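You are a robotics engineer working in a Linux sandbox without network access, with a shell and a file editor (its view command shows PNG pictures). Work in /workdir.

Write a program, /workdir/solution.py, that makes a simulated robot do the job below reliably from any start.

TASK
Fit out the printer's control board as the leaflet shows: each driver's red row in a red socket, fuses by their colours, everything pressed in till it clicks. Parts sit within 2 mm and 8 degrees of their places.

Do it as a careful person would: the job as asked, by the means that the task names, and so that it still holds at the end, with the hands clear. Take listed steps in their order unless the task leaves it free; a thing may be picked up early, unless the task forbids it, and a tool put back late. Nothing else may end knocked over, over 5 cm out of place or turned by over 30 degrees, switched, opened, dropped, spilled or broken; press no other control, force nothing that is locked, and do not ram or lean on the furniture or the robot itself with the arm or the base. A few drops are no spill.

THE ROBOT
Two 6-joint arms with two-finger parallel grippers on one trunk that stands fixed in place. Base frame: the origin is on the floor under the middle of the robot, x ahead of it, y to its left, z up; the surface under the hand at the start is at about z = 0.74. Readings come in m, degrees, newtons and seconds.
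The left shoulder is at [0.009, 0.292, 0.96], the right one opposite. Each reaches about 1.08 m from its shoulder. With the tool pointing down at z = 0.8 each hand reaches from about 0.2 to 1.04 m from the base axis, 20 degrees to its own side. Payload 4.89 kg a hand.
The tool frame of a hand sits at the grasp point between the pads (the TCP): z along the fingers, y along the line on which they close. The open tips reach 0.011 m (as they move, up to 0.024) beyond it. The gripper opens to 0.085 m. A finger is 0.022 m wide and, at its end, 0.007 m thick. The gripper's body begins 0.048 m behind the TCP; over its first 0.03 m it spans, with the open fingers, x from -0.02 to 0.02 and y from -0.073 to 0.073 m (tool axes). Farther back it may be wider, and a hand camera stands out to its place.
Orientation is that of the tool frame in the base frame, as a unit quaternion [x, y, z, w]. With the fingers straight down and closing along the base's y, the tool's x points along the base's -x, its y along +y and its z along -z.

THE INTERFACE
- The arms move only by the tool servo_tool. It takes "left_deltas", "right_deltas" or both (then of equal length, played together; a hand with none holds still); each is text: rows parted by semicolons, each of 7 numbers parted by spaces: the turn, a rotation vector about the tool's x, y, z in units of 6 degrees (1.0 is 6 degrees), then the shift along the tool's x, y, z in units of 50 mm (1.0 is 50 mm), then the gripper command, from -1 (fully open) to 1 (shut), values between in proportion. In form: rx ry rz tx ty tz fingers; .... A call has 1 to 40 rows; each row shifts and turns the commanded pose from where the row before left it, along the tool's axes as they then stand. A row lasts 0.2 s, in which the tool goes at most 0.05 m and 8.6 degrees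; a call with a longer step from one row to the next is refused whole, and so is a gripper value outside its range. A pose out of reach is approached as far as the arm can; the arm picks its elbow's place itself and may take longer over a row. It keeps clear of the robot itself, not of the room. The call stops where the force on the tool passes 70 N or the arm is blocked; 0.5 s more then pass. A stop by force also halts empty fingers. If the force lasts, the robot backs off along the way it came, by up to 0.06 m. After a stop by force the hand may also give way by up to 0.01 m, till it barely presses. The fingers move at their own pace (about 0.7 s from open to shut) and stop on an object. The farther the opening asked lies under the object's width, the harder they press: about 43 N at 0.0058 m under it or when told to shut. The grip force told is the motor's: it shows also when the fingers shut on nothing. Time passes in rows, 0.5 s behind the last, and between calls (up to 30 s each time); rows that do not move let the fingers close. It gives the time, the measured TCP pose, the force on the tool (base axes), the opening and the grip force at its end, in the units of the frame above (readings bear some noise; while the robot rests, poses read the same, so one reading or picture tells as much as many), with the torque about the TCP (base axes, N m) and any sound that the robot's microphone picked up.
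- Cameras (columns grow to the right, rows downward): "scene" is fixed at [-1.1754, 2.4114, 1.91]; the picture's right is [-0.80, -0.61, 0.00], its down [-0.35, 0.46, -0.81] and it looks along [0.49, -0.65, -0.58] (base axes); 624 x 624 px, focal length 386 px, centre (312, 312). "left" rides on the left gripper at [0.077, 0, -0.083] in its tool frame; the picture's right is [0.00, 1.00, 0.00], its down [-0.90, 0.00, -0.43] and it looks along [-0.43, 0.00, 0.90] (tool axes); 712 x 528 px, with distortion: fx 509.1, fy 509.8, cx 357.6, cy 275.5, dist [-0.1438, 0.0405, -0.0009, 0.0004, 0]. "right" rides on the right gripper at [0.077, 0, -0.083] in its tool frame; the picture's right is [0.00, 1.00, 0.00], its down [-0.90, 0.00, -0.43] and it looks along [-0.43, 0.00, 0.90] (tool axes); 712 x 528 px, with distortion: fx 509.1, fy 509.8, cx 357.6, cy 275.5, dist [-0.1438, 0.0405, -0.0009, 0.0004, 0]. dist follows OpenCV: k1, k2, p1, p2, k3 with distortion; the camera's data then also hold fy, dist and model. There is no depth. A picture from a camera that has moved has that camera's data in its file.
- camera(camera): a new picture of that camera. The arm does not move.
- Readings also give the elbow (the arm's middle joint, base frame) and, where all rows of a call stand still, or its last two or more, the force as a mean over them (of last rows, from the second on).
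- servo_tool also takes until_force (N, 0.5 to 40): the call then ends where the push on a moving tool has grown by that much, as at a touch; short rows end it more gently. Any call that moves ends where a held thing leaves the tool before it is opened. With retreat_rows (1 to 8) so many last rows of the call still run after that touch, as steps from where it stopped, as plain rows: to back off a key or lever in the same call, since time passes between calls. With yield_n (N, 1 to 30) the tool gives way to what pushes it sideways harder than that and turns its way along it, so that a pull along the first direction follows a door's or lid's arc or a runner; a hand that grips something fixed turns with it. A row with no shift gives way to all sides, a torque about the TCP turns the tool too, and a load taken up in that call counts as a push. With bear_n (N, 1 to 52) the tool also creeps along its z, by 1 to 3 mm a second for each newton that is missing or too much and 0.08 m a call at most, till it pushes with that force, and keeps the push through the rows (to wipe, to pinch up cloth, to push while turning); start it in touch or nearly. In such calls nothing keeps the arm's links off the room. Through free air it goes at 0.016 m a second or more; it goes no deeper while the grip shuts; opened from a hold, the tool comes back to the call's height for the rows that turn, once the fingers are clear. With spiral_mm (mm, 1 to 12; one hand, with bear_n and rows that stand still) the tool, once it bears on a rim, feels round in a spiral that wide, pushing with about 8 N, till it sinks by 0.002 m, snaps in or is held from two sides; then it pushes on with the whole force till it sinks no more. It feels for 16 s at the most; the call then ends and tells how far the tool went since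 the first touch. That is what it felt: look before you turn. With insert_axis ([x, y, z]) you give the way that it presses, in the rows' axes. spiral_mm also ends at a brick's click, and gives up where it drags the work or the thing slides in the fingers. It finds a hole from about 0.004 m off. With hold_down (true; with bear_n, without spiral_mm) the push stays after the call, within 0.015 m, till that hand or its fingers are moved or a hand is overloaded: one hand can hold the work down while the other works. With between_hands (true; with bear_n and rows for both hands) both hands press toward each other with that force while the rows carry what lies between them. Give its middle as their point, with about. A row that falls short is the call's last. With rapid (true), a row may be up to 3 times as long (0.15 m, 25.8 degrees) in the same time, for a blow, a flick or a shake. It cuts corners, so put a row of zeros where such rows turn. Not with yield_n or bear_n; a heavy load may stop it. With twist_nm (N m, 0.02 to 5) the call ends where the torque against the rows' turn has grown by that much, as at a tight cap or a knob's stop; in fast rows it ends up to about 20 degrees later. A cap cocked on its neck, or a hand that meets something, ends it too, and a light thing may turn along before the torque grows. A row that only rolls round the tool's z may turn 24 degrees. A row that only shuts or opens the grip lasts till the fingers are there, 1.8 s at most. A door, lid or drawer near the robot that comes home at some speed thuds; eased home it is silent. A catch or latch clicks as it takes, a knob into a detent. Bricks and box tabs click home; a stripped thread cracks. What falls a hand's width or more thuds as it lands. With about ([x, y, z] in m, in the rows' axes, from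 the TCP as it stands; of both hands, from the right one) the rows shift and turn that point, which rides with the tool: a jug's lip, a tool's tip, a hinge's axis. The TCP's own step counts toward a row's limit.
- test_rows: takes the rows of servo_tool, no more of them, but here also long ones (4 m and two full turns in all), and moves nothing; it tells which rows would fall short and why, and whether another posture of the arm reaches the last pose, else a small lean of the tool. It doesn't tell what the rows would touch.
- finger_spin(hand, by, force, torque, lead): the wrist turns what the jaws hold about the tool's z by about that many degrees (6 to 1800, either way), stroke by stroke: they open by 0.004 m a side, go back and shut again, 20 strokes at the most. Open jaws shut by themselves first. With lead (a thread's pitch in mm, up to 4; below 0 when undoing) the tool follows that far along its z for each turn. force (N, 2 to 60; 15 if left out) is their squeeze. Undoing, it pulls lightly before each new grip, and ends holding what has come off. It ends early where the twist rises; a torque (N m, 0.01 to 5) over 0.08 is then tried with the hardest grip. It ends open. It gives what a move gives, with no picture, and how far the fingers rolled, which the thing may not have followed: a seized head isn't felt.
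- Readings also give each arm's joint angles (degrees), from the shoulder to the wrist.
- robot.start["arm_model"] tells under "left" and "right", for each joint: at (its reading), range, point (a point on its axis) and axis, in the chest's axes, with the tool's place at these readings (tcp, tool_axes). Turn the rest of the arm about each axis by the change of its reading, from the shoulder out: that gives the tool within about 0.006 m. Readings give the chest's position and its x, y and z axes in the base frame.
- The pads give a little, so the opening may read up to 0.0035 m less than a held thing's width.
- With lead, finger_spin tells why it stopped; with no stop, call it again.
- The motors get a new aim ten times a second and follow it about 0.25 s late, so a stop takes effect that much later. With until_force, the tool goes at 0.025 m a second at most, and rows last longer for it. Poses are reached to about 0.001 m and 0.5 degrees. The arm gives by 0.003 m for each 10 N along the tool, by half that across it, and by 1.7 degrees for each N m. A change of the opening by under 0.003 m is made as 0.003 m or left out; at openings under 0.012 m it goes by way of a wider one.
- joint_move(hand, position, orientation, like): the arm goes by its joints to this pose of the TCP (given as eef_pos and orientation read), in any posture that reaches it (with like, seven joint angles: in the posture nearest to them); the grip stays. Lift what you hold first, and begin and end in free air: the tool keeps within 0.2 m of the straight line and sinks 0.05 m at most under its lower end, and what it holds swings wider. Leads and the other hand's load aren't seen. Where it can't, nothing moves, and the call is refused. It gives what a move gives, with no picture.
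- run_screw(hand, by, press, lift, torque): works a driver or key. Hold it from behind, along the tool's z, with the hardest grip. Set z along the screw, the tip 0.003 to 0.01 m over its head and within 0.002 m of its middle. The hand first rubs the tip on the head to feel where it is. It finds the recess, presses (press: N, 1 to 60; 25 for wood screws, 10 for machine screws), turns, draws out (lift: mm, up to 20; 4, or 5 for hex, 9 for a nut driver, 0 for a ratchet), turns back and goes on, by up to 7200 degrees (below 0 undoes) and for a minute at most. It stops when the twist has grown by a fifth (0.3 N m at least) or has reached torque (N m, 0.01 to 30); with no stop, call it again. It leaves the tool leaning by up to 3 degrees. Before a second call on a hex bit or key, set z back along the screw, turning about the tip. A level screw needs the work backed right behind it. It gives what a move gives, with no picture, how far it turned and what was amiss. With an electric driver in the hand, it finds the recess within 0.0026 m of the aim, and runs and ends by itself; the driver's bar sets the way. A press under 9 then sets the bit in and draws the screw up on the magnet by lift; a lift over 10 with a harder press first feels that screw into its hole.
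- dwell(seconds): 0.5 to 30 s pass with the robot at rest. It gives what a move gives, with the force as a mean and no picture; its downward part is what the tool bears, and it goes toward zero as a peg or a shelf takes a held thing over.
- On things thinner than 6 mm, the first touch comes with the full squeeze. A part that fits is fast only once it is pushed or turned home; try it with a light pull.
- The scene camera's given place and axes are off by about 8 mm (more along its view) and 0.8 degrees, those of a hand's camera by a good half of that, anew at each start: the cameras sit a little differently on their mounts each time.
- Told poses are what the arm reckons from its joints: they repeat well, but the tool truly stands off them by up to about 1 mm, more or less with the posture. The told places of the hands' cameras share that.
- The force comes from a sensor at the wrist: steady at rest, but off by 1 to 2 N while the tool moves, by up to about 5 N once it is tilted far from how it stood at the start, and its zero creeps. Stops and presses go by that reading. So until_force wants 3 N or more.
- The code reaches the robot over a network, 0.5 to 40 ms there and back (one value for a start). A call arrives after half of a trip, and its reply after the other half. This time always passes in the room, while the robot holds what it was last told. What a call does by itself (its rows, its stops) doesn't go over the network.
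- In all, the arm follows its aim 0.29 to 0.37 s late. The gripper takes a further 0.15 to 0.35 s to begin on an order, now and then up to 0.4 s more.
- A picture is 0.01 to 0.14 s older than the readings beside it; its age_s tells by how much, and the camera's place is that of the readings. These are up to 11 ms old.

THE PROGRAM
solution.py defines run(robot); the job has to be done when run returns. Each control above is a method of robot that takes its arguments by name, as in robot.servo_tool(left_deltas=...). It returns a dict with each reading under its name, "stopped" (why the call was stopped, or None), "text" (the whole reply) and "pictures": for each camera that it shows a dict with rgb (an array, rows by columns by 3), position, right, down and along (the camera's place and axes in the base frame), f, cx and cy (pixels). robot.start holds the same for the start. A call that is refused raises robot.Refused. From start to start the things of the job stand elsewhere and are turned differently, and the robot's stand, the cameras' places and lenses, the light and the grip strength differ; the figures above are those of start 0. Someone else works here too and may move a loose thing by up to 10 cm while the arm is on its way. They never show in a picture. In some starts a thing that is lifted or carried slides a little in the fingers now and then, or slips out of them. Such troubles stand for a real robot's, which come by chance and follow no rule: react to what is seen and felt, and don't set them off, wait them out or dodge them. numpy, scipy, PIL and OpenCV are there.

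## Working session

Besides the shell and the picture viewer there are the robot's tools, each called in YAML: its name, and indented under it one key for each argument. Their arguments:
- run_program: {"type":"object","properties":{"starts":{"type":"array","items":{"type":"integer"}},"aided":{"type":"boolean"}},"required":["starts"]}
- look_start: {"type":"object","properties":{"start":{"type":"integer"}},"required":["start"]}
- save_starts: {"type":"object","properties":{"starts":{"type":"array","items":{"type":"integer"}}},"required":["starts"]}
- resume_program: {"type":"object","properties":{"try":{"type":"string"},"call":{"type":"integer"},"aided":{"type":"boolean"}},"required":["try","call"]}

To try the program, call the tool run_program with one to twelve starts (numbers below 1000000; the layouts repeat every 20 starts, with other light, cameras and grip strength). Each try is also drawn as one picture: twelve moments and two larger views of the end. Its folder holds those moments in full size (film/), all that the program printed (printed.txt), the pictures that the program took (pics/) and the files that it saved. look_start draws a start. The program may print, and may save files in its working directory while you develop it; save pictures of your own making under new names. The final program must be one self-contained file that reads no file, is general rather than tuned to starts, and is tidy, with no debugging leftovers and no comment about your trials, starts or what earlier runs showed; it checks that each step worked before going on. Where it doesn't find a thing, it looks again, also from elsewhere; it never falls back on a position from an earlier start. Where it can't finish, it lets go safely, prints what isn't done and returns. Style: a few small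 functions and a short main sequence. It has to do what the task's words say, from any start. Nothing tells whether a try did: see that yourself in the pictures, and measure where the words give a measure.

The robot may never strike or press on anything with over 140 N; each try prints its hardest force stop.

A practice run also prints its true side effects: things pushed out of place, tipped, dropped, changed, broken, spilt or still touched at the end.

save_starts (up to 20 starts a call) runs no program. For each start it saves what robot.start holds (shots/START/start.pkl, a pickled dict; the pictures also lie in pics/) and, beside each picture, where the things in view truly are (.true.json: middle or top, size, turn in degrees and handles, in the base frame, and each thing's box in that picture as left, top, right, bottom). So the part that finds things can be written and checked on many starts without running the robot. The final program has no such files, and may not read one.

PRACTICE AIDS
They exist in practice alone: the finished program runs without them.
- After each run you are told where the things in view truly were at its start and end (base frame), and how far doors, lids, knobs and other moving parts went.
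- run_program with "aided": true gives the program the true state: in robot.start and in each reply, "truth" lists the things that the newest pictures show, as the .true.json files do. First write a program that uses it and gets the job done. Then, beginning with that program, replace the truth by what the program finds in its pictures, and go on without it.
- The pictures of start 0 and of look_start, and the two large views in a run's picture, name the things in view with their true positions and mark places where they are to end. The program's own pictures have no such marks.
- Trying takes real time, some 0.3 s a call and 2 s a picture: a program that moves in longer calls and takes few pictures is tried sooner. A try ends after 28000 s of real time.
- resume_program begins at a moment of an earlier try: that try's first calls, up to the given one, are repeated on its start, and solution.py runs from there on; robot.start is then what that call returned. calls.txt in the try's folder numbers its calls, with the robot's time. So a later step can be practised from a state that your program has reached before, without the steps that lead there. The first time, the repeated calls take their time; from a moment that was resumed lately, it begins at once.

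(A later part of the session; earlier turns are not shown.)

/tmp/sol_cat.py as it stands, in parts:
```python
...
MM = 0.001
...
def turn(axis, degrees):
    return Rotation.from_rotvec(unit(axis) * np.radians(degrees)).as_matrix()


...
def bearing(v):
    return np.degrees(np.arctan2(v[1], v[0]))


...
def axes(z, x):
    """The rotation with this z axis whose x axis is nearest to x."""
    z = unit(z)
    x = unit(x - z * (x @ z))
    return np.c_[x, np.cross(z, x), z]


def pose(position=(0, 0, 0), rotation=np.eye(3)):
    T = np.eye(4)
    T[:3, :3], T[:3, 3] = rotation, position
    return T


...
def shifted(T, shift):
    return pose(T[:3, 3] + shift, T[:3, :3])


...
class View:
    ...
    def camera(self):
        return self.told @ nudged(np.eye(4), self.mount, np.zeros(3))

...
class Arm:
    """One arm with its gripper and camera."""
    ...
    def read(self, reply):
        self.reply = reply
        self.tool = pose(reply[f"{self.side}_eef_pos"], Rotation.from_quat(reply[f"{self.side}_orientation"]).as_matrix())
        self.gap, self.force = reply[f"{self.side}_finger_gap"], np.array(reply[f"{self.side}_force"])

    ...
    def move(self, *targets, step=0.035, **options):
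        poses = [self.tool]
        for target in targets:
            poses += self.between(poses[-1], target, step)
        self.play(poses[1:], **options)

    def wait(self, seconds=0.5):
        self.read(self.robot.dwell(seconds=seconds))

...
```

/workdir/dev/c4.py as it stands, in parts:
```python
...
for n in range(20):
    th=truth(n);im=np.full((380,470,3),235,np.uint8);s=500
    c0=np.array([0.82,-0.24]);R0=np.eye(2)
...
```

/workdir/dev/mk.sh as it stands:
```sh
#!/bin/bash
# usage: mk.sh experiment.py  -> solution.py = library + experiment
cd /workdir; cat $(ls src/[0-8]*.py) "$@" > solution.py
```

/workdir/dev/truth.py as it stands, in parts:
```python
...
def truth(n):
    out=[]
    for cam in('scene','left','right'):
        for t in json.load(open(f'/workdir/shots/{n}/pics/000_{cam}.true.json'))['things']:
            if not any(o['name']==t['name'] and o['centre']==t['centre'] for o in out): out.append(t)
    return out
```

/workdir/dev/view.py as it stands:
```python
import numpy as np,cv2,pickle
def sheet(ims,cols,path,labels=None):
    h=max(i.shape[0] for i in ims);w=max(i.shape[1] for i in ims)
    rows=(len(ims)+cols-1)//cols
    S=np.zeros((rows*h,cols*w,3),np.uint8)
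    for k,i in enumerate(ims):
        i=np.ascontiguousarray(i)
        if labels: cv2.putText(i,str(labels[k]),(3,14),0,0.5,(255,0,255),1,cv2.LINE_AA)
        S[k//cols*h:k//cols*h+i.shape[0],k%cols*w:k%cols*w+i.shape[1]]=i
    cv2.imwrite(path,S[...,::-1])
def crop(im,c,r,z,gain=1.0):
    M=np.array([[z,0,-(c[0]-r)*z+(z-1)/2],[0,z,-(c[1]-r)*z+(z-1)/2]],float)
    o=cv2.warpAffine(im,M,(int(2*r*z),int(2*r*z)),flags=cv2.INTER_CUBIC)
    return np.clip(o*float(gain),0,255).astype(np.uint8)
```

View /workdir/v/a.png

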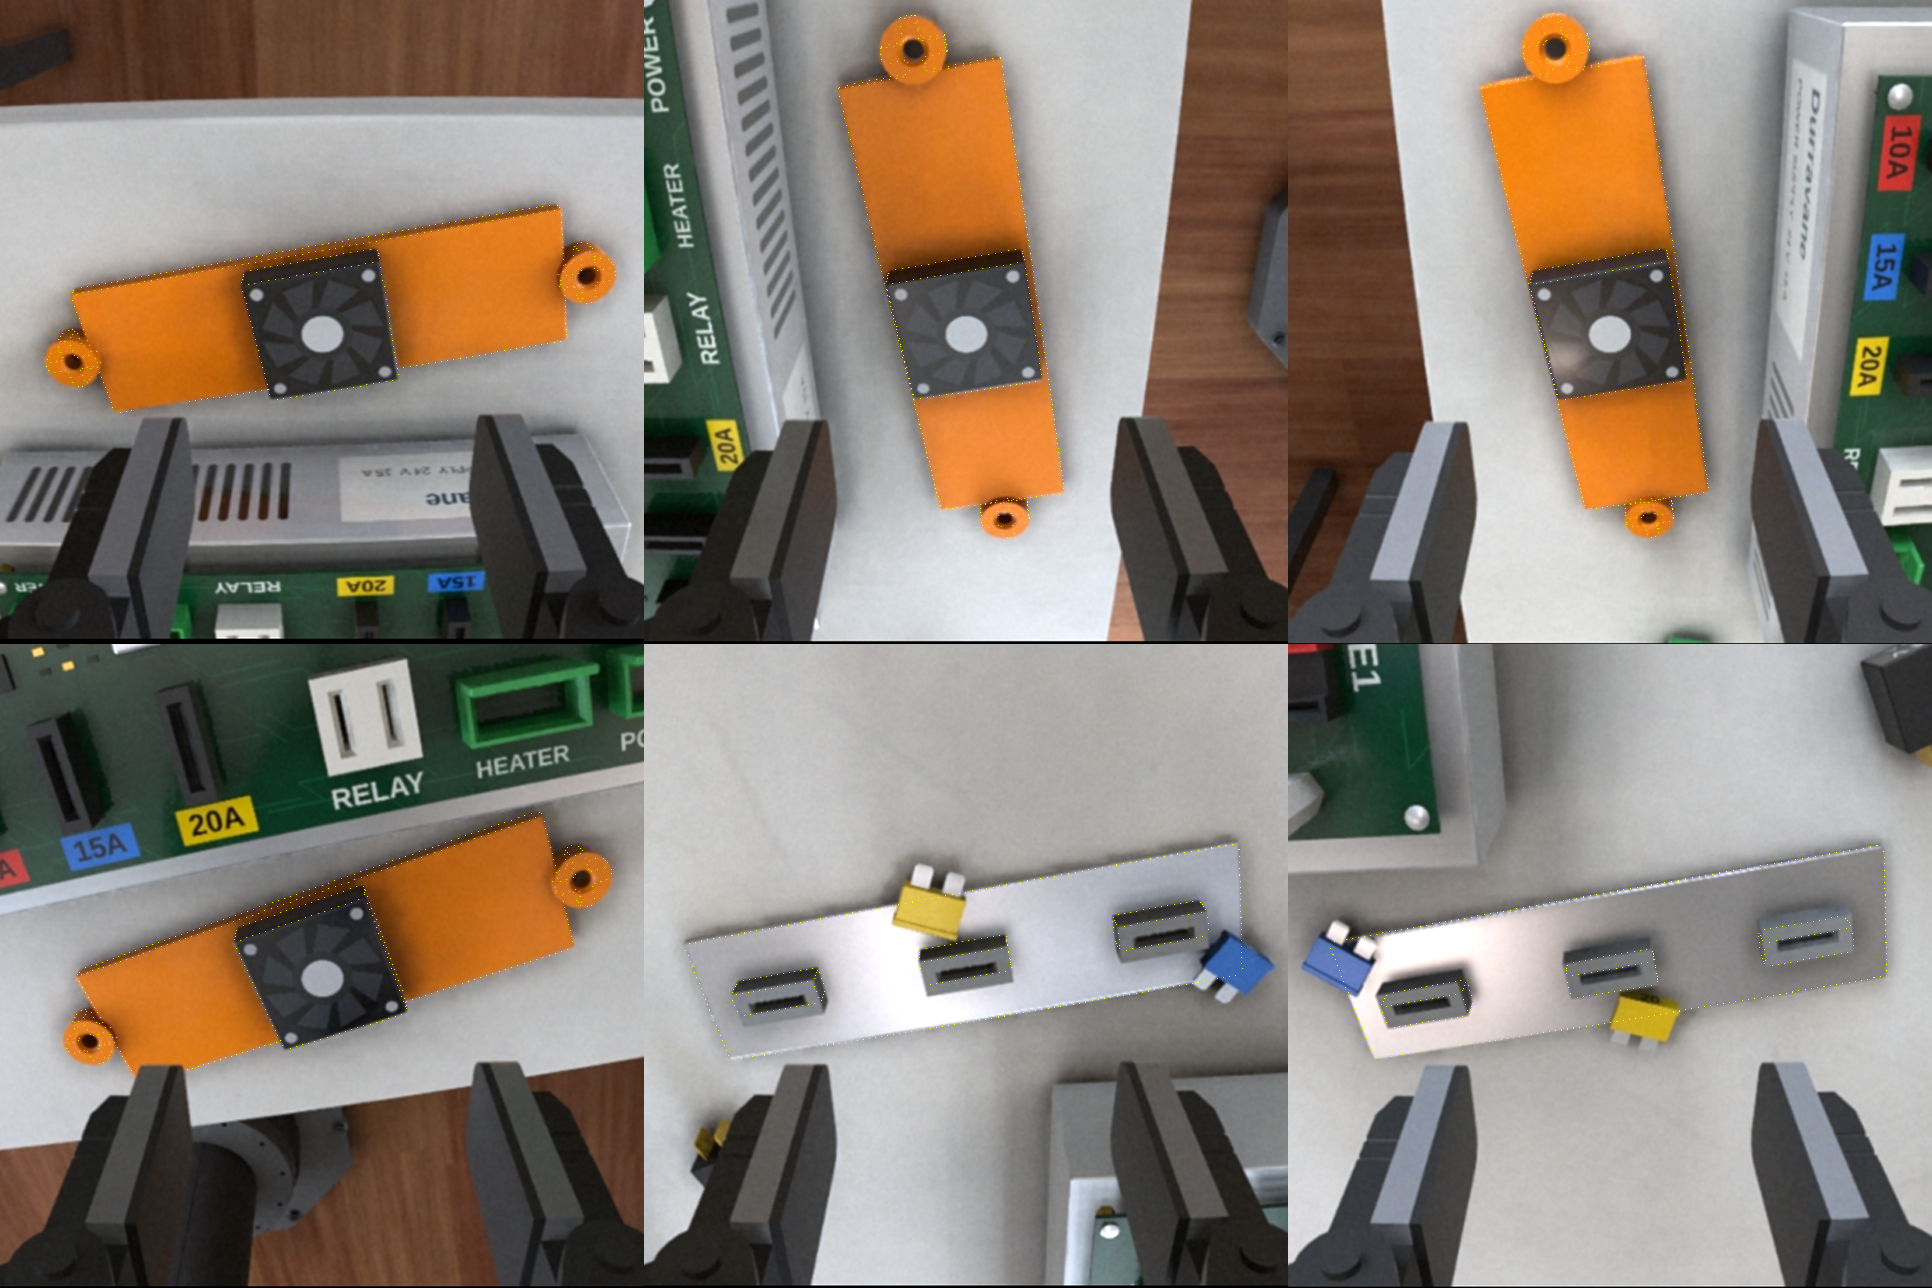

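```bash
cd /workdir; sed -i "s/th=truth(n);im/th=[t for t in truth(n) if 'size' in t and 'tilt' in t];im/" dev/c4.py; python dev/c4.py
```

```text
{'relay', 'red tape gun', 'control board leaflet', 'fuse rack', 'fan mount', 'red fuse', 'yellow fuse', 'shipping carton right wall', 'shipping carton back bottom flap', 'terminal plug', 'shipping carton right bottom flap', 'control unit', 'stepper driver', 'blue fuse'}
1 stepper driver 0 [0.72, 0.062, 0.751] [0.74, 0.763]
1 stepper driver 0 [0.852, 0.003, 0.751] [0.74, 0.763]
2 stepper driver 0 [0.707, -0.023, 0.751] [0.74, 0.763]
3 stepper driver 0 [0.793, -0.002, 0.751] [0.74, 0.763]
4 stepper driver 0 [0.908, -0.037, 0.751] [0.74, 0.763]
4 red fuse 88 [0.836, -0.339, 0.745] [0.742, 0.749]
4 blue fuse 79 [0.732, -0.317, 0.744] [0.738, 0.749]
5 blue fuse 88 [0.74, 0.36, 0.745] [0.742, 0.749]
6 red fuse 77 [0.867, -0.287, 0.744] [0.738, 0.749]
6 yellow fuse 88 [0.784, -0.332, 0.745] [0.742, 0.749]
8 yellow fuse 101 [0.9, -0.336, 0.745] [0.74, 0.75]
9 yellow fuse 88 [0.794, -0.298, 0.745] [0.742, 0.749]
11 yellow fuse 72 [0.877, -0.337, 0.743] [0.738, 0.749]
13 yellow fuse 88 [0.777, -0.374, 0.745] [0.742, 0.749]
14 stepper driver 0 [0.522, 0.637, 0.751] [0.74, 0.763]
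15 blue fuse 88 [0.797, -0.401, 0.745] [0.742, 0.749]
18 stepper driver 0 [0.805, -0.113, 0.751] [0.74, 0.763]
18 blue fuse 88 [0.767, -0.451, 0.745] [0.742, 0.749]
18 yellow fuse 88 [0.858, -0.475, 0.745] [0.742, 0.749]
19 stepper driver 0 [0.779, -0.075, 0.751] [0.74, 0.763]
19 yellow fuse 88 [0.845, -0.438, 0.745] [0.742, 0.749]
```

View /workdir/v/a.png

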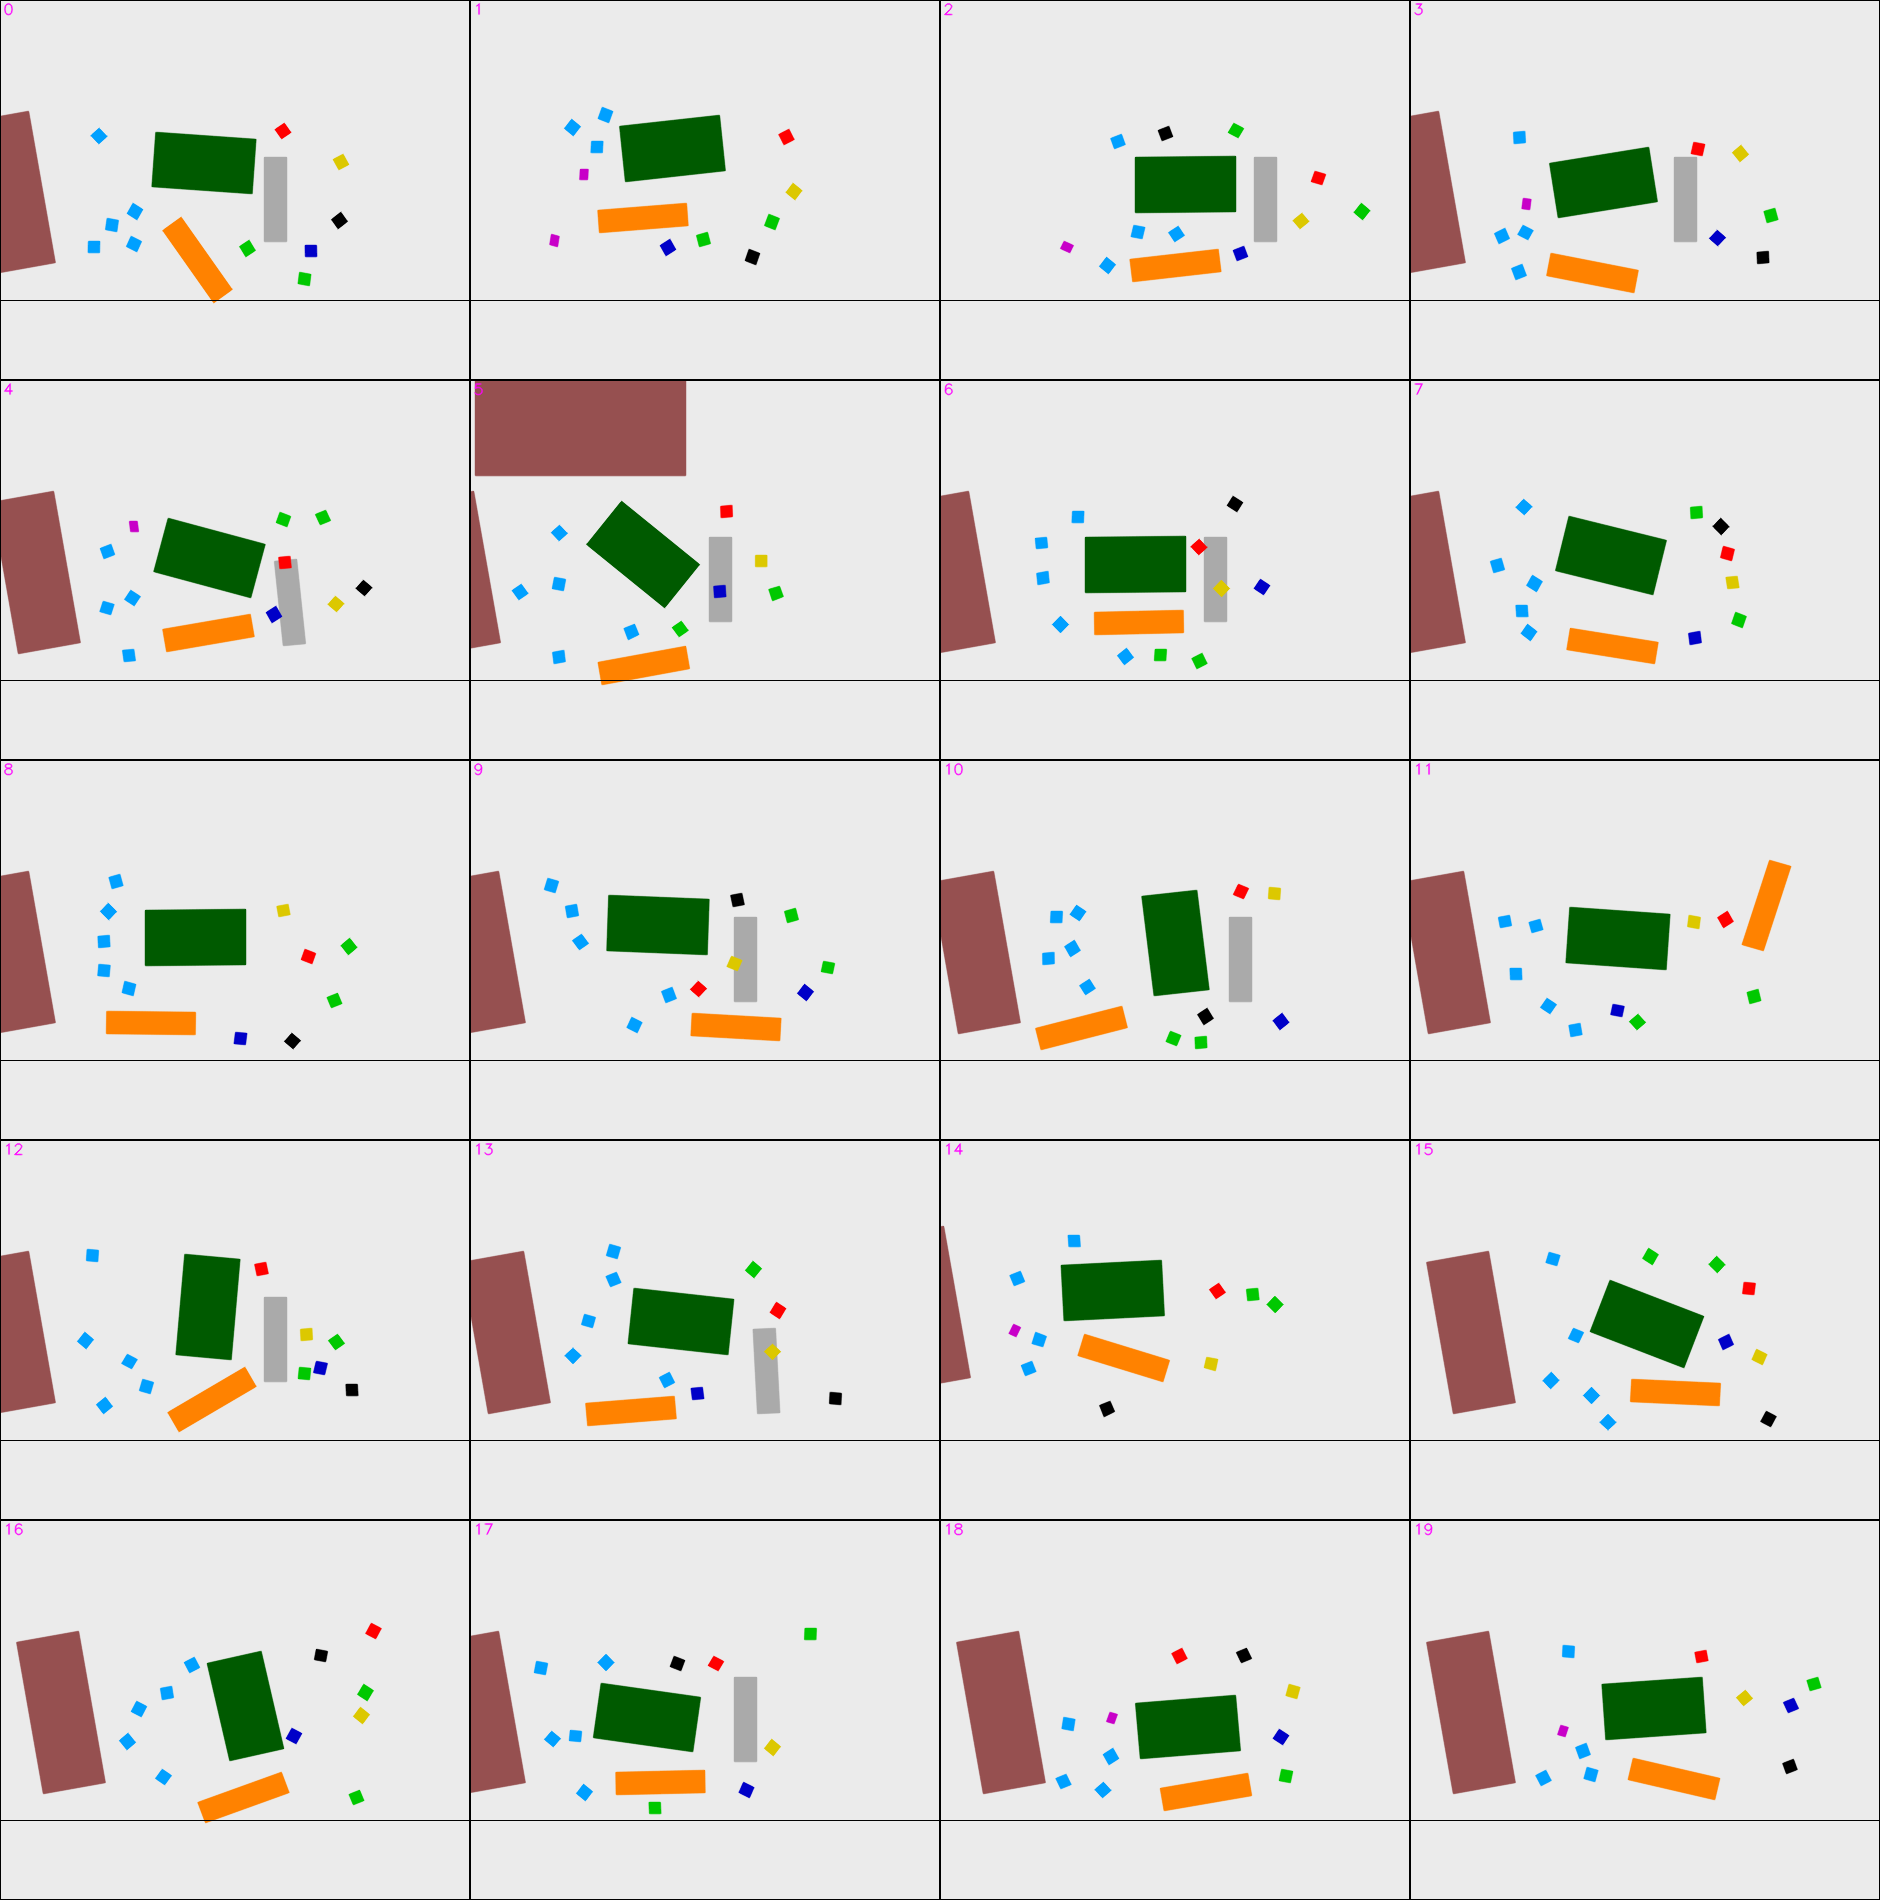

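```bash
cd /workdir; cat > dev/c5.py <<'E'
exec(open('/workdir/dev/lib.py').read());from truth import truth
for n in range(20):
    s=pickle.load(open(f'shots/{n}/start.pkl','rb'));th=truth(n)
    b=[t for t in th if t['name']=='control unit'][0]
    print(n,s['left_eef_pos'],s['right_eef_pos'],np.round([bearing(Rotation.from_quat(s[k+'_orientation']).as_matrix()[:,0]) for k in('left','right')]),b['centre'][:2],b['yaw'],[{k:v for k,v in t.items() if k not in('name','box')} for t in th if 'leaflet' in t['name']])
print(s.keys())
E
python dev/c5.py; ls runs/006_start18 runs/006_start18/pics | head -20; cat runs/006_start18/pics/$(ls runs/006_start18/pics | grep json | tail -1); head -5 runs/006_start18/calls.txt | cut -c1-300
```

```text
0 [0.555, 0.0762, 1.0462] [0.642, -0.4499, 1.008] [180. 180.] [0.875, -0.177] -94.0 []
1 [0.5537, 0.0868, 1.0945] [0.5611, -0.3986, 1.106] [180. 180.] [0.904, -0.174] 96.0 []
2 [0.4744, -0.0082, 1.1039] [0.5238, -0.5155, 1.0408] [180. 180.] [0.832, -0.26] -90.0 []
3 [0.5518, 0.0974, 1.0029] [0.6006, -0.5123, 1.0525] [180. 180.] [0.836, -0.156] -81.0 []
4 [0.5809, 0.1256, 1.0628] [0.5744, -0.421, 1.0463] [180. 180.] [0.845, -0.188] -105.0 []
5 [0.5211, 0.5381, 1.0748] [0.5592, 0.0425, 1.0761] [-180.  180.] [0.684, 0.521] 96.0 [{'centre': [0.775, 0.789, 0.873], 'size': [0.42, 0.193, 0.265], 'yaw': -45.0, 'tilt': 0, 'foot_top_z': [0.74, 1.005]}]
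6 [0.5436, 0.1357, 1.0813] [0.5402, -0.4683, 1.0604] [180. 180.] [0.832, -0.16] -90.0 []
7 [0.5519, 0.096, 1.0771] [0.5138, -0.341, 1.0949] [ 180. -180.] [0.85, -0.171] 76.0 []
8 [0.639, 0.0906, 1.0156] [0.54, -0.407, 1.0724] [180. 180.] [0.846, -0.16] -90.0 []
9 [0.5511, 0.1005, 1.069] [0.5721, -0.392, 1.0455] [180. 180.] [0.871, -0.145] 88.0 []
10 [0.5517, 0.097, 1.1028] [0.5498, -0.3666, 1.0172] [ 180. -180.] [0.835, -0.24] 7.0 []
11 [0.5597, 0.0341, 1.0771] [0.5248, -0.5427, 1.0582] [180. 180.] [0.844, -0.185] -94.0 []
12 [0.5592, 0.04, 1.0485] [0.6113, -0.4932, 1.0496] [180. 180.] [0.867, -0.185] 175.0 []
13 [0.5949, 0.0535, 1.051] [0.5138, -0.4894, 1.1047] [-180.  180.] [0.838, -0.191] -96.0 []
14 [0.4533, 0.583, 1.0561] [0.5605, 0.0099, 1.0495] [180. 180.] [0.717, 0.555] -42.0 []
15 [0.6467, 0.0052, 1.0015] [0.466, -0.4538, 1.0433] [180. 180.] [0.833, -0.243] -111.0 []
16 [0.5609, -0.0094, 1.0446] [0.4645, -0.4084, 1.0477] [ 180. -180.] [0.829, -0.26] -167.0 []
17 [0.5537, 0.086, 1.0353] [0.5099, -0.314, 1.0634] [180. 180.] [0.806, -0.123] -98.0 []
18 [0.5558, 0.0702, 1.0597] [0.4936, -0.503, 1.0882] [180. 180.] [0.787, -0.265] -85.0 []
19 [0.5567, 0.0621, 1.0548] [0.4979, -0.5464, 1.0867] [180. 180.] [0.824, -0.257] -86.0 []
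dict_keys(['stopped', 'text', 'time_s', 'left_eef_pos', 'left_orientation', 'left_force', 'left_wrist_torque', 'left_finger_gap', 'left_finger_force', 'left_joint angles', 'left_elbow', 'right_eef_pos', 'right_orientation', 'right_force', 'right_wrist_torque', 'right_finger_gap', 'right_finger_force', 'right_joint angles', 'right_elbow', 'chest position', 'chest axes', 'pictures', 'arm_model'])
runs/006_start18:
calls.txt
film
film.png
log.pkl
pics
printed.txt
solution.py

runs/006_start18/pics:
000_left.json
000_left.png
000_right.json
000_right.png
000_scene.json
000_scene.png
006_right.json
006_right.png
011_right.json
011_right.png
{"position": [0.8489, -0.3585, 0.9381], "right": [1.0, 0.0018, -0.0058], "down": [0.004, -0.9009, 0.4339], "along": [-0.0045, -0.4339, -0.9009], "f": 509.1, "cx": 357.6, "cy": 275.5, "fy": 509.8, "dist": [-0.1438, 0.0405, -0.0009, 0.0004, 0], "model": "radial", "age_s": 0.032}1 2.9 s servo_tool
2 6.8 s servo_tool
3 7.8 s dwell
4 8.8 s dwell
5 8.8 s camera
```

View /workdir/shots/0/pics/000_scene.png

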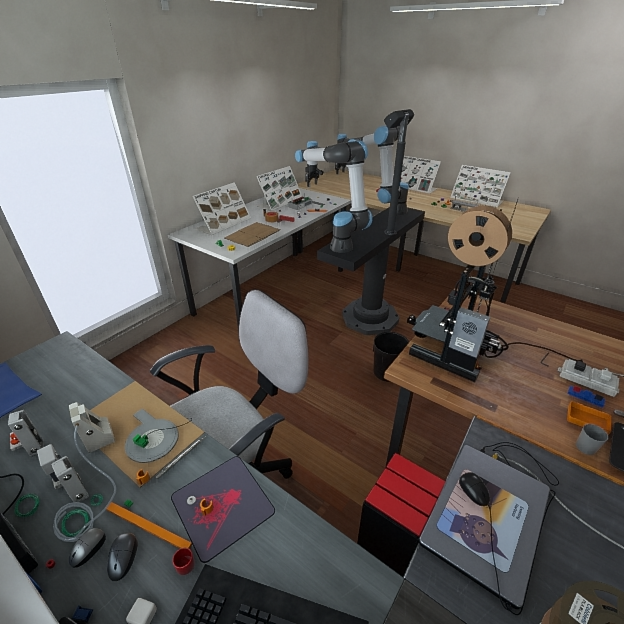

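```bash
cd /workdir; cat > dev/e2.py <<'E'
import pickle
np.set_printoptions(precision=2,suppress=True,linewidth=150)
def run(robot):
    L=Arm(robot,'left');R=Arm(robot,'right')
    L.move(shifted(L.tool,[-0.1,0.3,0.05]))
    D=axes(-Z,-X);aim=[R.tool.copy()]
    def go(T,tag='',step=0.035,**o):
        R.tool=aim[0];R.move(T,step=step,**o);aim[0]=T
        print(tag,(R.tool-T)[:3,3]*1e3,Rotation.from_matrix(R.tool[:3,:3]@T[:3,:3].T).as_rotvec(degrees=True),R.force,R.gap,R.reply['stopped'],R.reply['right_joint angles'],R.reply['time_s'])
    for k in range(6):
        go(pose([0.70+0.03*k,-0.3+0.03*k,0.9+0.01*(k%2)],turn(Z,30*k-60)@D),'far')
    for k in range(10): go(shifted(aim[0],0.25*MM*X),'x')
    for k in range(10): go(shifted(aim[0],0.25*MM*Y),'y')
    for k in range(6): go(shifted(aim[0],-0.25*MM*Y),'-y')
    for k in range(8): go(shifted(aim[0],-0.25*MM*Z),'-z')
    for k in range(4): go(shifted(aim[0],-5*MM*Z),'slow',step=0.0005)
    T=pose([0.66,-0.07,0.90],D);go(T,'over');R.wait();robot.camera(camera='right')
    R.move(pose([0.66,-0.07,0.79],D),step=0.005,until_force=5);print(R.reply['text'])
    for g in (0.0,0.012,0.02,0.03,0.045,0.085):
        R.opening=g;R.move(pose([0.66,-0.07,0.772],D));R.wait(1.5);f0=R.force;robot.camera(camera='right')
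        R.move(pose([0.66,-0.07,0.745],D),step=0.0005,until_force=3);r=dict(R.reply);R.wait()
        print('touch',g,R.gap,R.tool[2,3]-0.74,R.force-f0,r['stopped'],r['right_force'],r['right_eef_pos'])
        if g==0: print(r['text'],r.keys())
        R.move(pose([0.66,-0.07,0.772],D));print('up',R.tool[:3,3]*1e3)
E
dev/mk.sh dev/e2.py
```

```text
(no output)
```

run_program:
  starts: [0]

```text
start 0: the program ran to its end; ended at 127 s after 86 calls; force stops 0; side effects: none; picture: runs/007_start0/film.png
truly, at the start (base frame, m): control unit middle [0.875, -0.177, 0.786], turned -94.0 degrees; stepper driver middle [0.713, -0.037, 0.747], turned 156.0 degrees; stepper driver middle [0.707, 0.043, 0.747], turned 89.0 degrees; stepper driver middle [0.778, -0.039, 0.747], turned -31.0 degrees; stepper driver middle [0.929, 0.033, 0.747], turned -46.0 degrees; stepper driver middle [0.751, 0.007, 0.747], turned -98.0 degrees; red fuse middle [0.939, -0.335, 0.742], turned -55.0 degrees; blue fuse middle [0.699, -0.391, 0.742], turned 91.0 degrees; yellow fuse middle [0.877, -0.451, 0.742], turned -150.0 degrees; relay middle [0.76, -0.448, 0.748], turned 125.0 degrees; terminal plug middle [0.704, -0.264, 0.746], turned 123.0 degrees; terminal plug middle [0.643, -0.378, 0.746], turned -7.0 degrees; fan mount middle [0.681, -0.164, 0.747], turned 35.0 degrees; fuse rack middle [0.802, -0.32, 0.745], turned -90.0 degrees; red tape gun middle [0.816, 0.209, 0.769], turned 10.0 degrees
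truly, at the end (base frame, m): control unit middle [0.875, -0.177, 0.786], turned -94.0 degrees; stepper driver middle [0.713, -0.037, 0.747], turned 156.0 degrees; stepper driver middle [0.707, 0.043, 0.747], turned 89.0 degrees; stepper driver middle [0.778, -0.039, 0.747], turned -31.0 degrees; stepper driver middle [0.929, 0.033, 0.747], turned -46.0 degrees; stepper driver middle [0.751, 0.007, 0.747], turned -98.0 degrees; red fuse middle [0.939, -0.335, 0.742], turned -55.0 degrees; terminal plug middle [0.704, -0.264, 0.746], turned 123.0 degrees; fan mount middle [0.681, -0.164, 0.747], turned 35.0 degrees; fuse rack middle [0.802, -0.32, 0.745], turned -90.0 degrees; red tape gun middle [0.816, 0.209, 0.769], turned 10.0 degrees; control board leaflet middle [1.083, -0.146, 0.873], turned -92.0 degrees; shipping carton back bottom flap middle [0.696, 0.445, 0.751], turned to 0.0 degrees (shut 90.0, open 0.0); shipping carton right bottom flap middle [0.7, 0.415, 0.744], turned to -0.0 degrees (shut 90.0, open 0.0)
truly, parts that move: shipping carton back bottom flap turns from 90 (shut) to 0 (open) degrees: 0 at the start, 0 to 0 on the way, 0 at the end; shipping carton right bottom flap turns from 90 (shut) to 0 (open) degrees: -0 at the start, -0 to -0 on the way, -0 at the end
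_orientation: [0.002, 1.0, 0.0, -0.001]
right_force: [0.5, 0.5, -0.1]
right_wrist_torque: [-0.06, 0.06, 0.0]
right_finger_gap: 0.0
right_finger_force: 34.8
right_joint angles: [19.2, 43.3, 0.0, 89.0, 132.1, 90.0, 19.4]
right_elbow: [0.333, -0.318, 1.2689]
right joints allow a turn about the tool's z of: [150.0, -190.0]
chest position: [-0.0001, -0.0001, 0.9602]
chest axes: [[1.0, 0.0, 0.0], [0.0, 1.0, 0.0], [0.0, 0.0, 1.0]]
stopped in row 19 (right hand): the force on the tool changed by as much as was asked; the commanded pose now lies on the row's line, as far along as the tool got dict_keys(['stopped', 'text', 'time_s', 'left_eef_pos', 'left_orientation', 'left_force', 'left_wrist_torque', 'left_finger_gap', 'left_finger_force', 'left_joint angles', 'left_elbow', 'right_eef_pos', 'right_orientation', 'right_force', 'right_wrist_torque', 'right_finger_gap', 'right_finger_force', 'right_joint angles', 'right_elbow', "right joints allow a turn about the tool's z of", 'chest position', 'chest axes', 'stopped in row 19 (right hand)', 'pictures'])
up [660.  -70.5 772.1]
touch 0.012 0.012 0.02400000000000002 [ 0.2 -0.3  0.4] stopped in row 18 (right hand): the force on the tool changed by as much as was asked; the commanded pose now lies on the row's line, as far along as the tool got [0.6, 0.0, 0.0] [0.6603, -0.0693, 0.764]
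up [659.6 -70.7 772.4]
touch 0.02 0.02 0.02400000000000002 [0.  0.1 0.3] stopped in row 21 (right hand): the force on the tool changed by as much as was asked; the commanded pose now lies on the row's line, as far along as the tool got [-0.1, 0.1, 0.4] [0.6599, -0.0694, 0.764]
up [659.9 -70.3 772. ]
touch 0.03 0.0301 0.023299999999999987 [ 0.6 -0.4  0.6] stopped in row 19 (right hand): the force on the tool changed by as much as was asked; the commanded pose now lies on the row's line, as far along as the tool got [0.4, -0.2, -0.1] [0.6606, -0.0701, 0.7633]
up [659.  -69.9 771.6]
touch 0.045 0.0448 0.021399999999999975 [-0.4 -0.2  1.5] stopped in row 24 (right hand): the force on the tool changed by as much as was asked; the commanded pose now lies on the row's line, as far along as the tool got [-0.2, 0.3, 0.2] [0.6607, -0.0704, 0.7614]
up [660.  -69.5 772. ]
touch 0.085 0.0848 0.010600000000000054 [-0.2 -0.2  0.8] stopped in row 8 (right hand): the force on the tool changed by as much as was asked; the commanded pose now lies on the row's line, as far along as the tool got [0.1, 0.1, 0.9] [0.6604, -0.0702, 0.7506]
up [659.3 -69.9 772.3]
```

```bash
cd /workdir; head -46 runs/007_start0/printed.txt | cut -c1-150; grep -n "^touch 0.0 " runs/007_start0/printed.txt | cut -c1-80
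```

```text
far [ 0.   0.5 -0.3] [-0.14  0.21 -0.26] [ 0.1  0.  -0.2] 0.0851 None [-1.2, 27.7, 0.0, 91.9, 119.4, 90.1, 59.0] 5.0
far [0.  0.6 0.1] [-0.08  0.14 -0.02] [ 0.   0.4 -0.5] 0.0851 None [1.4, 31.3, 0.0, 84.5, 115.7, 90.0, 31.4] 6.4
far [0.3 0.  0.3] [-0.23  0.34  0.  ] [0.4 0.5 0.1] 0.0851 None [3.8, 36.6, 0.0, 77.3, 113.6, 90.1, 3.7] 7.9
far [-0.2  0.2 -0.2] [-0.03  0.11 -0.09] [-0.3  0.5 -0.1] 0.0851 None [5.9, 40.9, 0.0, 68.4, 109.1, 90.0, -24.0] 9.3
far [ 0.4  0.3 -0.3] [ 0.06 -0.1   0.  ] [ 0.   0.1 -0.5] 0.0851 None [7.8, 46.7, 0.0, 59.5, 106.3, 89.9, -52.1] 10.8
far [-0.2 -0.2  0.2] [ 0.08  0.08 -0.16] [ 0.2  0.2 -0.3] 0.0851 None [9.6, 52.6, 0.0, 47.1, 99.6, 89.9, -80.2] 12.4
x [-0.55 -0.3   0.2 ] [ 0.16 -0.   -0.32] [ 0.  -0.2 -0.1] 0.0851 None [9.6, 52.5, 0.0, 47.2, 99.7, 89.9, -80.2] 13.2
x [-0.2  0.7  0.3] [ 0.08  0.08 -0.32] [-0.4  0.  -0.3] 0.0851 None [9.6, 52.7, 0.0, 46.9, 99.5, 89.9, -80.1] 14.1
x [-0.35  0.7   0.2 ] [ 0.16 -0.   -0.32] [-0.2  0.3  0.1] 0.0851 None [9.6, 52.7, 0.0, 46.9, 99.6, 89.9, -80.1] 14.9
x [-0.1 -0.2  0.4] [ 0.08  0.08 -0.32] [-0.3  0.  -0.2] 0.0851 None [9.6, 52.8, 0.0, 46.8, 99.5, 89.9, -80.2] 15.8
x [-0.25 -0.2   0.3 ] [ 0.16 -0.   -0.32] [-0.5 -0.1  0. ] 0.0851 None [9.6, 52.8, 0.0, 46.8, 99.5, 89.9, -80.2] 16.6
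x [-0.5 -0.2  0.3] [ 0.16 -0.   -0.32] [-0.3  0.1 -0.3] 0.0851 None [9.6, 52.8, 0.0, 46.8, 99.5, 89.9, -80.2] 17.4
x [-0.75 -0.2   0.4 ] [ 0.16 -0.   -0.32] [-0.7  0.  -0.3] 0.0851 None [9.6, 52.8, 0.0, 46.8, 99.5, 89.9, -80.2] 18.3
x [-0.3  0.3  0.4] [ 0.08  0.08 -0.32] [ 0.  -0.1 -0.4] 0.0851 None [9.6, 52.9, 0.0, 46.4, 99.3, 89.9, -80.1] 19.1
x [-0.45  0.3   0.4 ] [ 0.08  0.08 -0.32] [-0.3 -0.3 -0.3] 0.0851 None [9.6, 52.9, 0.0, 46.4, 99.3, 89.9, -80.1] 19.9
x [-0.7  0.3  0.4] [ 0.16 -0.   -0.32] [-0.1 -0.2 -0.3] 0.0851 None [9.6, 52.9, 0.0, 46.4, 99.3, 89.9, -80.1] 20.8
y [-0.7   0.05  0.4 ] [ 0.08  0.08 -0.32] [-0.5  0.1 -0.2] 0.0851 None [9.6, 52.9, 0.0, 46.4, 99.3, 89.9, -80.1] 21.6
y [-0.7 -0.2  0.4] [ 0.08  0.08 -0.32] [-0.5  0.  -0.3] 0.0851 None [9.6, 52.9, 0.0, 46.4, 99.3, 89.9, -80.1] 22.4
y [-0.7  -0.45  0.4 ] [ 0.16 -0.   -0.32] [-0.2 -0.1 -0.3] 0.0851 None [9.6, 52.9, 0.0, 46.4, 99.3, 89.9, -80.1] 23.3
y [-0.7 -0.7  0.4] [ 0.16 -0.   -0.32] [-0.1 -0.2 -0.3] 0.0851 None [9.6, 52.9, 0.0, 46.4, 99.3, 89.9, -80.1] 24.1
y [-0.7  -0.95  0.4 ] [ 0.08  0.08 -0.32] [-0.5 -0.2 -0.4] 0.0851 None [9.6, 52.9, 0.0, 46.4, 99.3, 89.9, -80.1] 25.0
y [-0.6  0.2  0.1] [ 0.08  0.08 -0.32] [ 0.   0.  -0.2] 0.0851 None [9.7, 53.0, 0.0, 46.2, 99.2, 89.9, -80.1] 25.8
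y [-0.6  -0.05  0.1 ] [ 0.08  0.08 -0.32] [-0.1  0.1 -0.2] 0.0851 None [9.7, 53.0, 0.0, 46.2, 99.2, 89.9, -80.1] 26.6
y [-0.5 -0.3  0.1] [ 0.16 -0.   -0.32] [-0.3  0.1 -0.2] 0.0851 None [9.7, 53.0, 0.0, 46.2, 99.2, 89.9, -80.1] 27.5
y [-0.6  -0.55  0.1 ] [ 0.16 -0.   -0.32] [-0.2  0.4 -0.2] 0.0851 None [9.7, 53.0, 0.0, 46.2, 99.2, 89.9, -80.1] 28.3
y [-0.6 -0.8  0.1] [ 0.08  0.08 -0.32] [-0.3  0.3 -0.3] 0.0851 None [9.7, 53.0, 0.0, 46.2, 99.2, 89.9, -80.1] 29.1
-y [-0.6  -0.55  0.1 ] [ 0.08  0.08 -0.32] [-0.1  0.3 -0.1] 0.0851 None [9.7, 53.0, 0.0, 46.2, 99.2, 89.9, -80.1] 30.0
-y [-0.6 -0.3  0. ] [ 0.08  0.08 -0.32] [-0.2  0.1 -0.2] 0.0851 None [9.7, 53.0, 0.0, 46.2, 99.2, 89.9, -80.1] 30.8
-y [-0.6  -0.05  0.1 ] [ 0.08  0.08 -0.32] [-0.2  0.   0. ] 0.0851 None [9.7, 53.0, 0.0, 46.2, 99.2, 89.9, -80.1] 31.7
-y [-0.6  0.2  0.1] [ 0.08  0.08 -0.32] [-0.2  0.2 -0.2] 0.0851 None [9.7, 53.0, 0.0, 46.2, 99.2, 89.9, -80.1] 32.5
-y [-0.6   0.45  0.1 ] [ 0.08  0.08 -0.32] [ 0.1  0.  -0.2] 0.0851 None [9.7, 53.0, 0.0, 46.2, 99.2, 89.9, -80.1] 33.3
-y [ 0.1 -0.3  0.2] [ 0.08  0.08 -0.32] [-0.4  0.3 -0.7] 0.0851 None [9.6, 53.1, 0.0, 46.1, 99.2, 89.9, -80.1] 34.2
-z [ 0.1  -0.3   0.55] [ 0.08  0.08 -0.32] [-0.4  0.4 -0.5] 0.0851 None [9.6, 53.1, 0.0, 46.1, 99.2, 89.9, -80.1] 35.0
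-z [ 0.   0.  -0.4] [ 0.08  0.08 -0.32] [-0.1 -0.1 -0.6] 0.0851 None [9.6, 53.1, 0.0, 46.2, 99.3, 89.9, -80.1] 35.9
-z [ 0.    0.   -0.05] [ 0.08  0.08 -0.32] [ 0.  -0.1 -0.7] 0.0851 None [9.6, 53.1, 0.0, 46.2, 99.3, 89.9, -80.1] 36.7
-z [0.  0.  0.2] [ 0.08  0.08 -0.32] [-0.3 -0.1 -0.3] 0.0851 None [9.6, 53.1, 0.0, 46.2, 99.3, 89.9, -80.1] 37.5
-z [0.   0.   0.45] [ 0.16 -0.   -0.32] [ 0.  -0.1 -0.3] 0.0851 None [9.6, 53.1, 0.0, 46.2, 99.3, 89.9, -80.1] 38.4
-z [0.  0.  0.7] [ 0.16 -0.   -0.32] [-0.3  0.  -0.7] 0.0851 None [9.6, 53.1, 0.0, 46.2, 99.3, 89.9, -80.1] 39.2
-z [ 0.    0.   -0.15] [ 0.16 -0.   -0.32] [ 0.1 -0.1 -0.1] 0.0851 None [9.6, 53.2, 0.0, 46.3, 99.4, 89.9, -80.1] 40.0
-z [0.  0.  0.2] [ 0.16 -0.   -0.32] [-0.1  0.  -0.1] 0.0851 None [9.6, 53.2, 0.0, 46.3, 99.4, 89.9, -80.1] 40.9
slow [-0.4 -0.7 -0.1] [ 0.08  0.08 -0.32] [ 0.1  0.  -0.3] 0.0851 None [9.6, 53.2, 0.0, 47.0, 100.2, 89.9, -80.1] 43.7
slow [-0.6 -0.6 -0.4] [ 0.08  0.08 -0.32] [0.3 0.6 0.3] 0.0851 None [9.6, 53.4, 0.0, 47.5, 100.8, 89.9, -80.1] 46.6
slow [-0.5 -0.5 -1.3] [ 0.08  0.08 -0.32] [ 0.5  0.2 -0.6] 0.0851 None [9.6, 53.6, 0.0, 48.0, 101.5, 89.9, -80.1] 49.4
slow [-0.7 -0.5 -1.8] [ 0.08  0.08 -0.32] [ 0.4 -0.1  0. ] 0.0851 None [9.6, 53.8, 0.0, 48.4, 102.2, 89.9, -80.1] 52.2
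over [-0.6 -1.  -1.8] [-0.11 -0.34  0.23] [ 0.3  0.3 -0.8] 0.0851 None [19.1, 32.8, 0.0, 84.1, 117.2, 90.2, 19.0] 55.3
time_s: 61.4
66:touch 0.0 0.0 0.023700000000000054 [ 0.2  0.3 -0.6] stopped in row 19 (right 
```

```bash
cd /workdir; cat > dev/e2.py <<'E'
np.set_printoptions(precision=1,suppress=True,linewidth=150)
def run(robot):
    L=Arm(robot,'left');R=Arm(robot,'right')
    L.move(shifted(L.tool,[-0.1,0.3,0.05]))
    D=axes(-Z,-X);aim=[R.tool.copy()]
    def go(T,tag='',step=0.035,**o):
        R.tool=aim[0];R.move(T,step=step,**o);aim[0]=T
        print(tag,(R.tool-T)[:3,3]*1e3,Rotation.from_matrix(R.tool[:3,:3]@T[:3,:3].T).as_rotvec(degrees=True),end=' | ')
    for k in range(14):
        go(pose([0.75+0.05*(k%3),-0.3+0.05*(k%2),0.95],turn(Z,20*(k%4))@D),'')
    for name,step,d,o in(('1mm',0.00101,5,{}),('.45',0.0005,5,{}),('.25',0.00026,2.5,{}),('5',0.0051,5,{}),('1mm uf',0.00101,5,dict(until_force=10)),('3mm uf',0.00301,9,dict(until_force=10))):
        print('\n',name)
        for k in range(8): go(shifted(aim[0],-d*MM*Z),'',step=step,**o)
        go(shifted(aim[0],8*d*MM*Z),'back')
        go(shifted(aim[0],0.03*Y),'side')
        go(shifted(aim[0],-0.03*Y),'side')
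E
dev/mk.sh dev/e2.py
```

```text
(no output)
```

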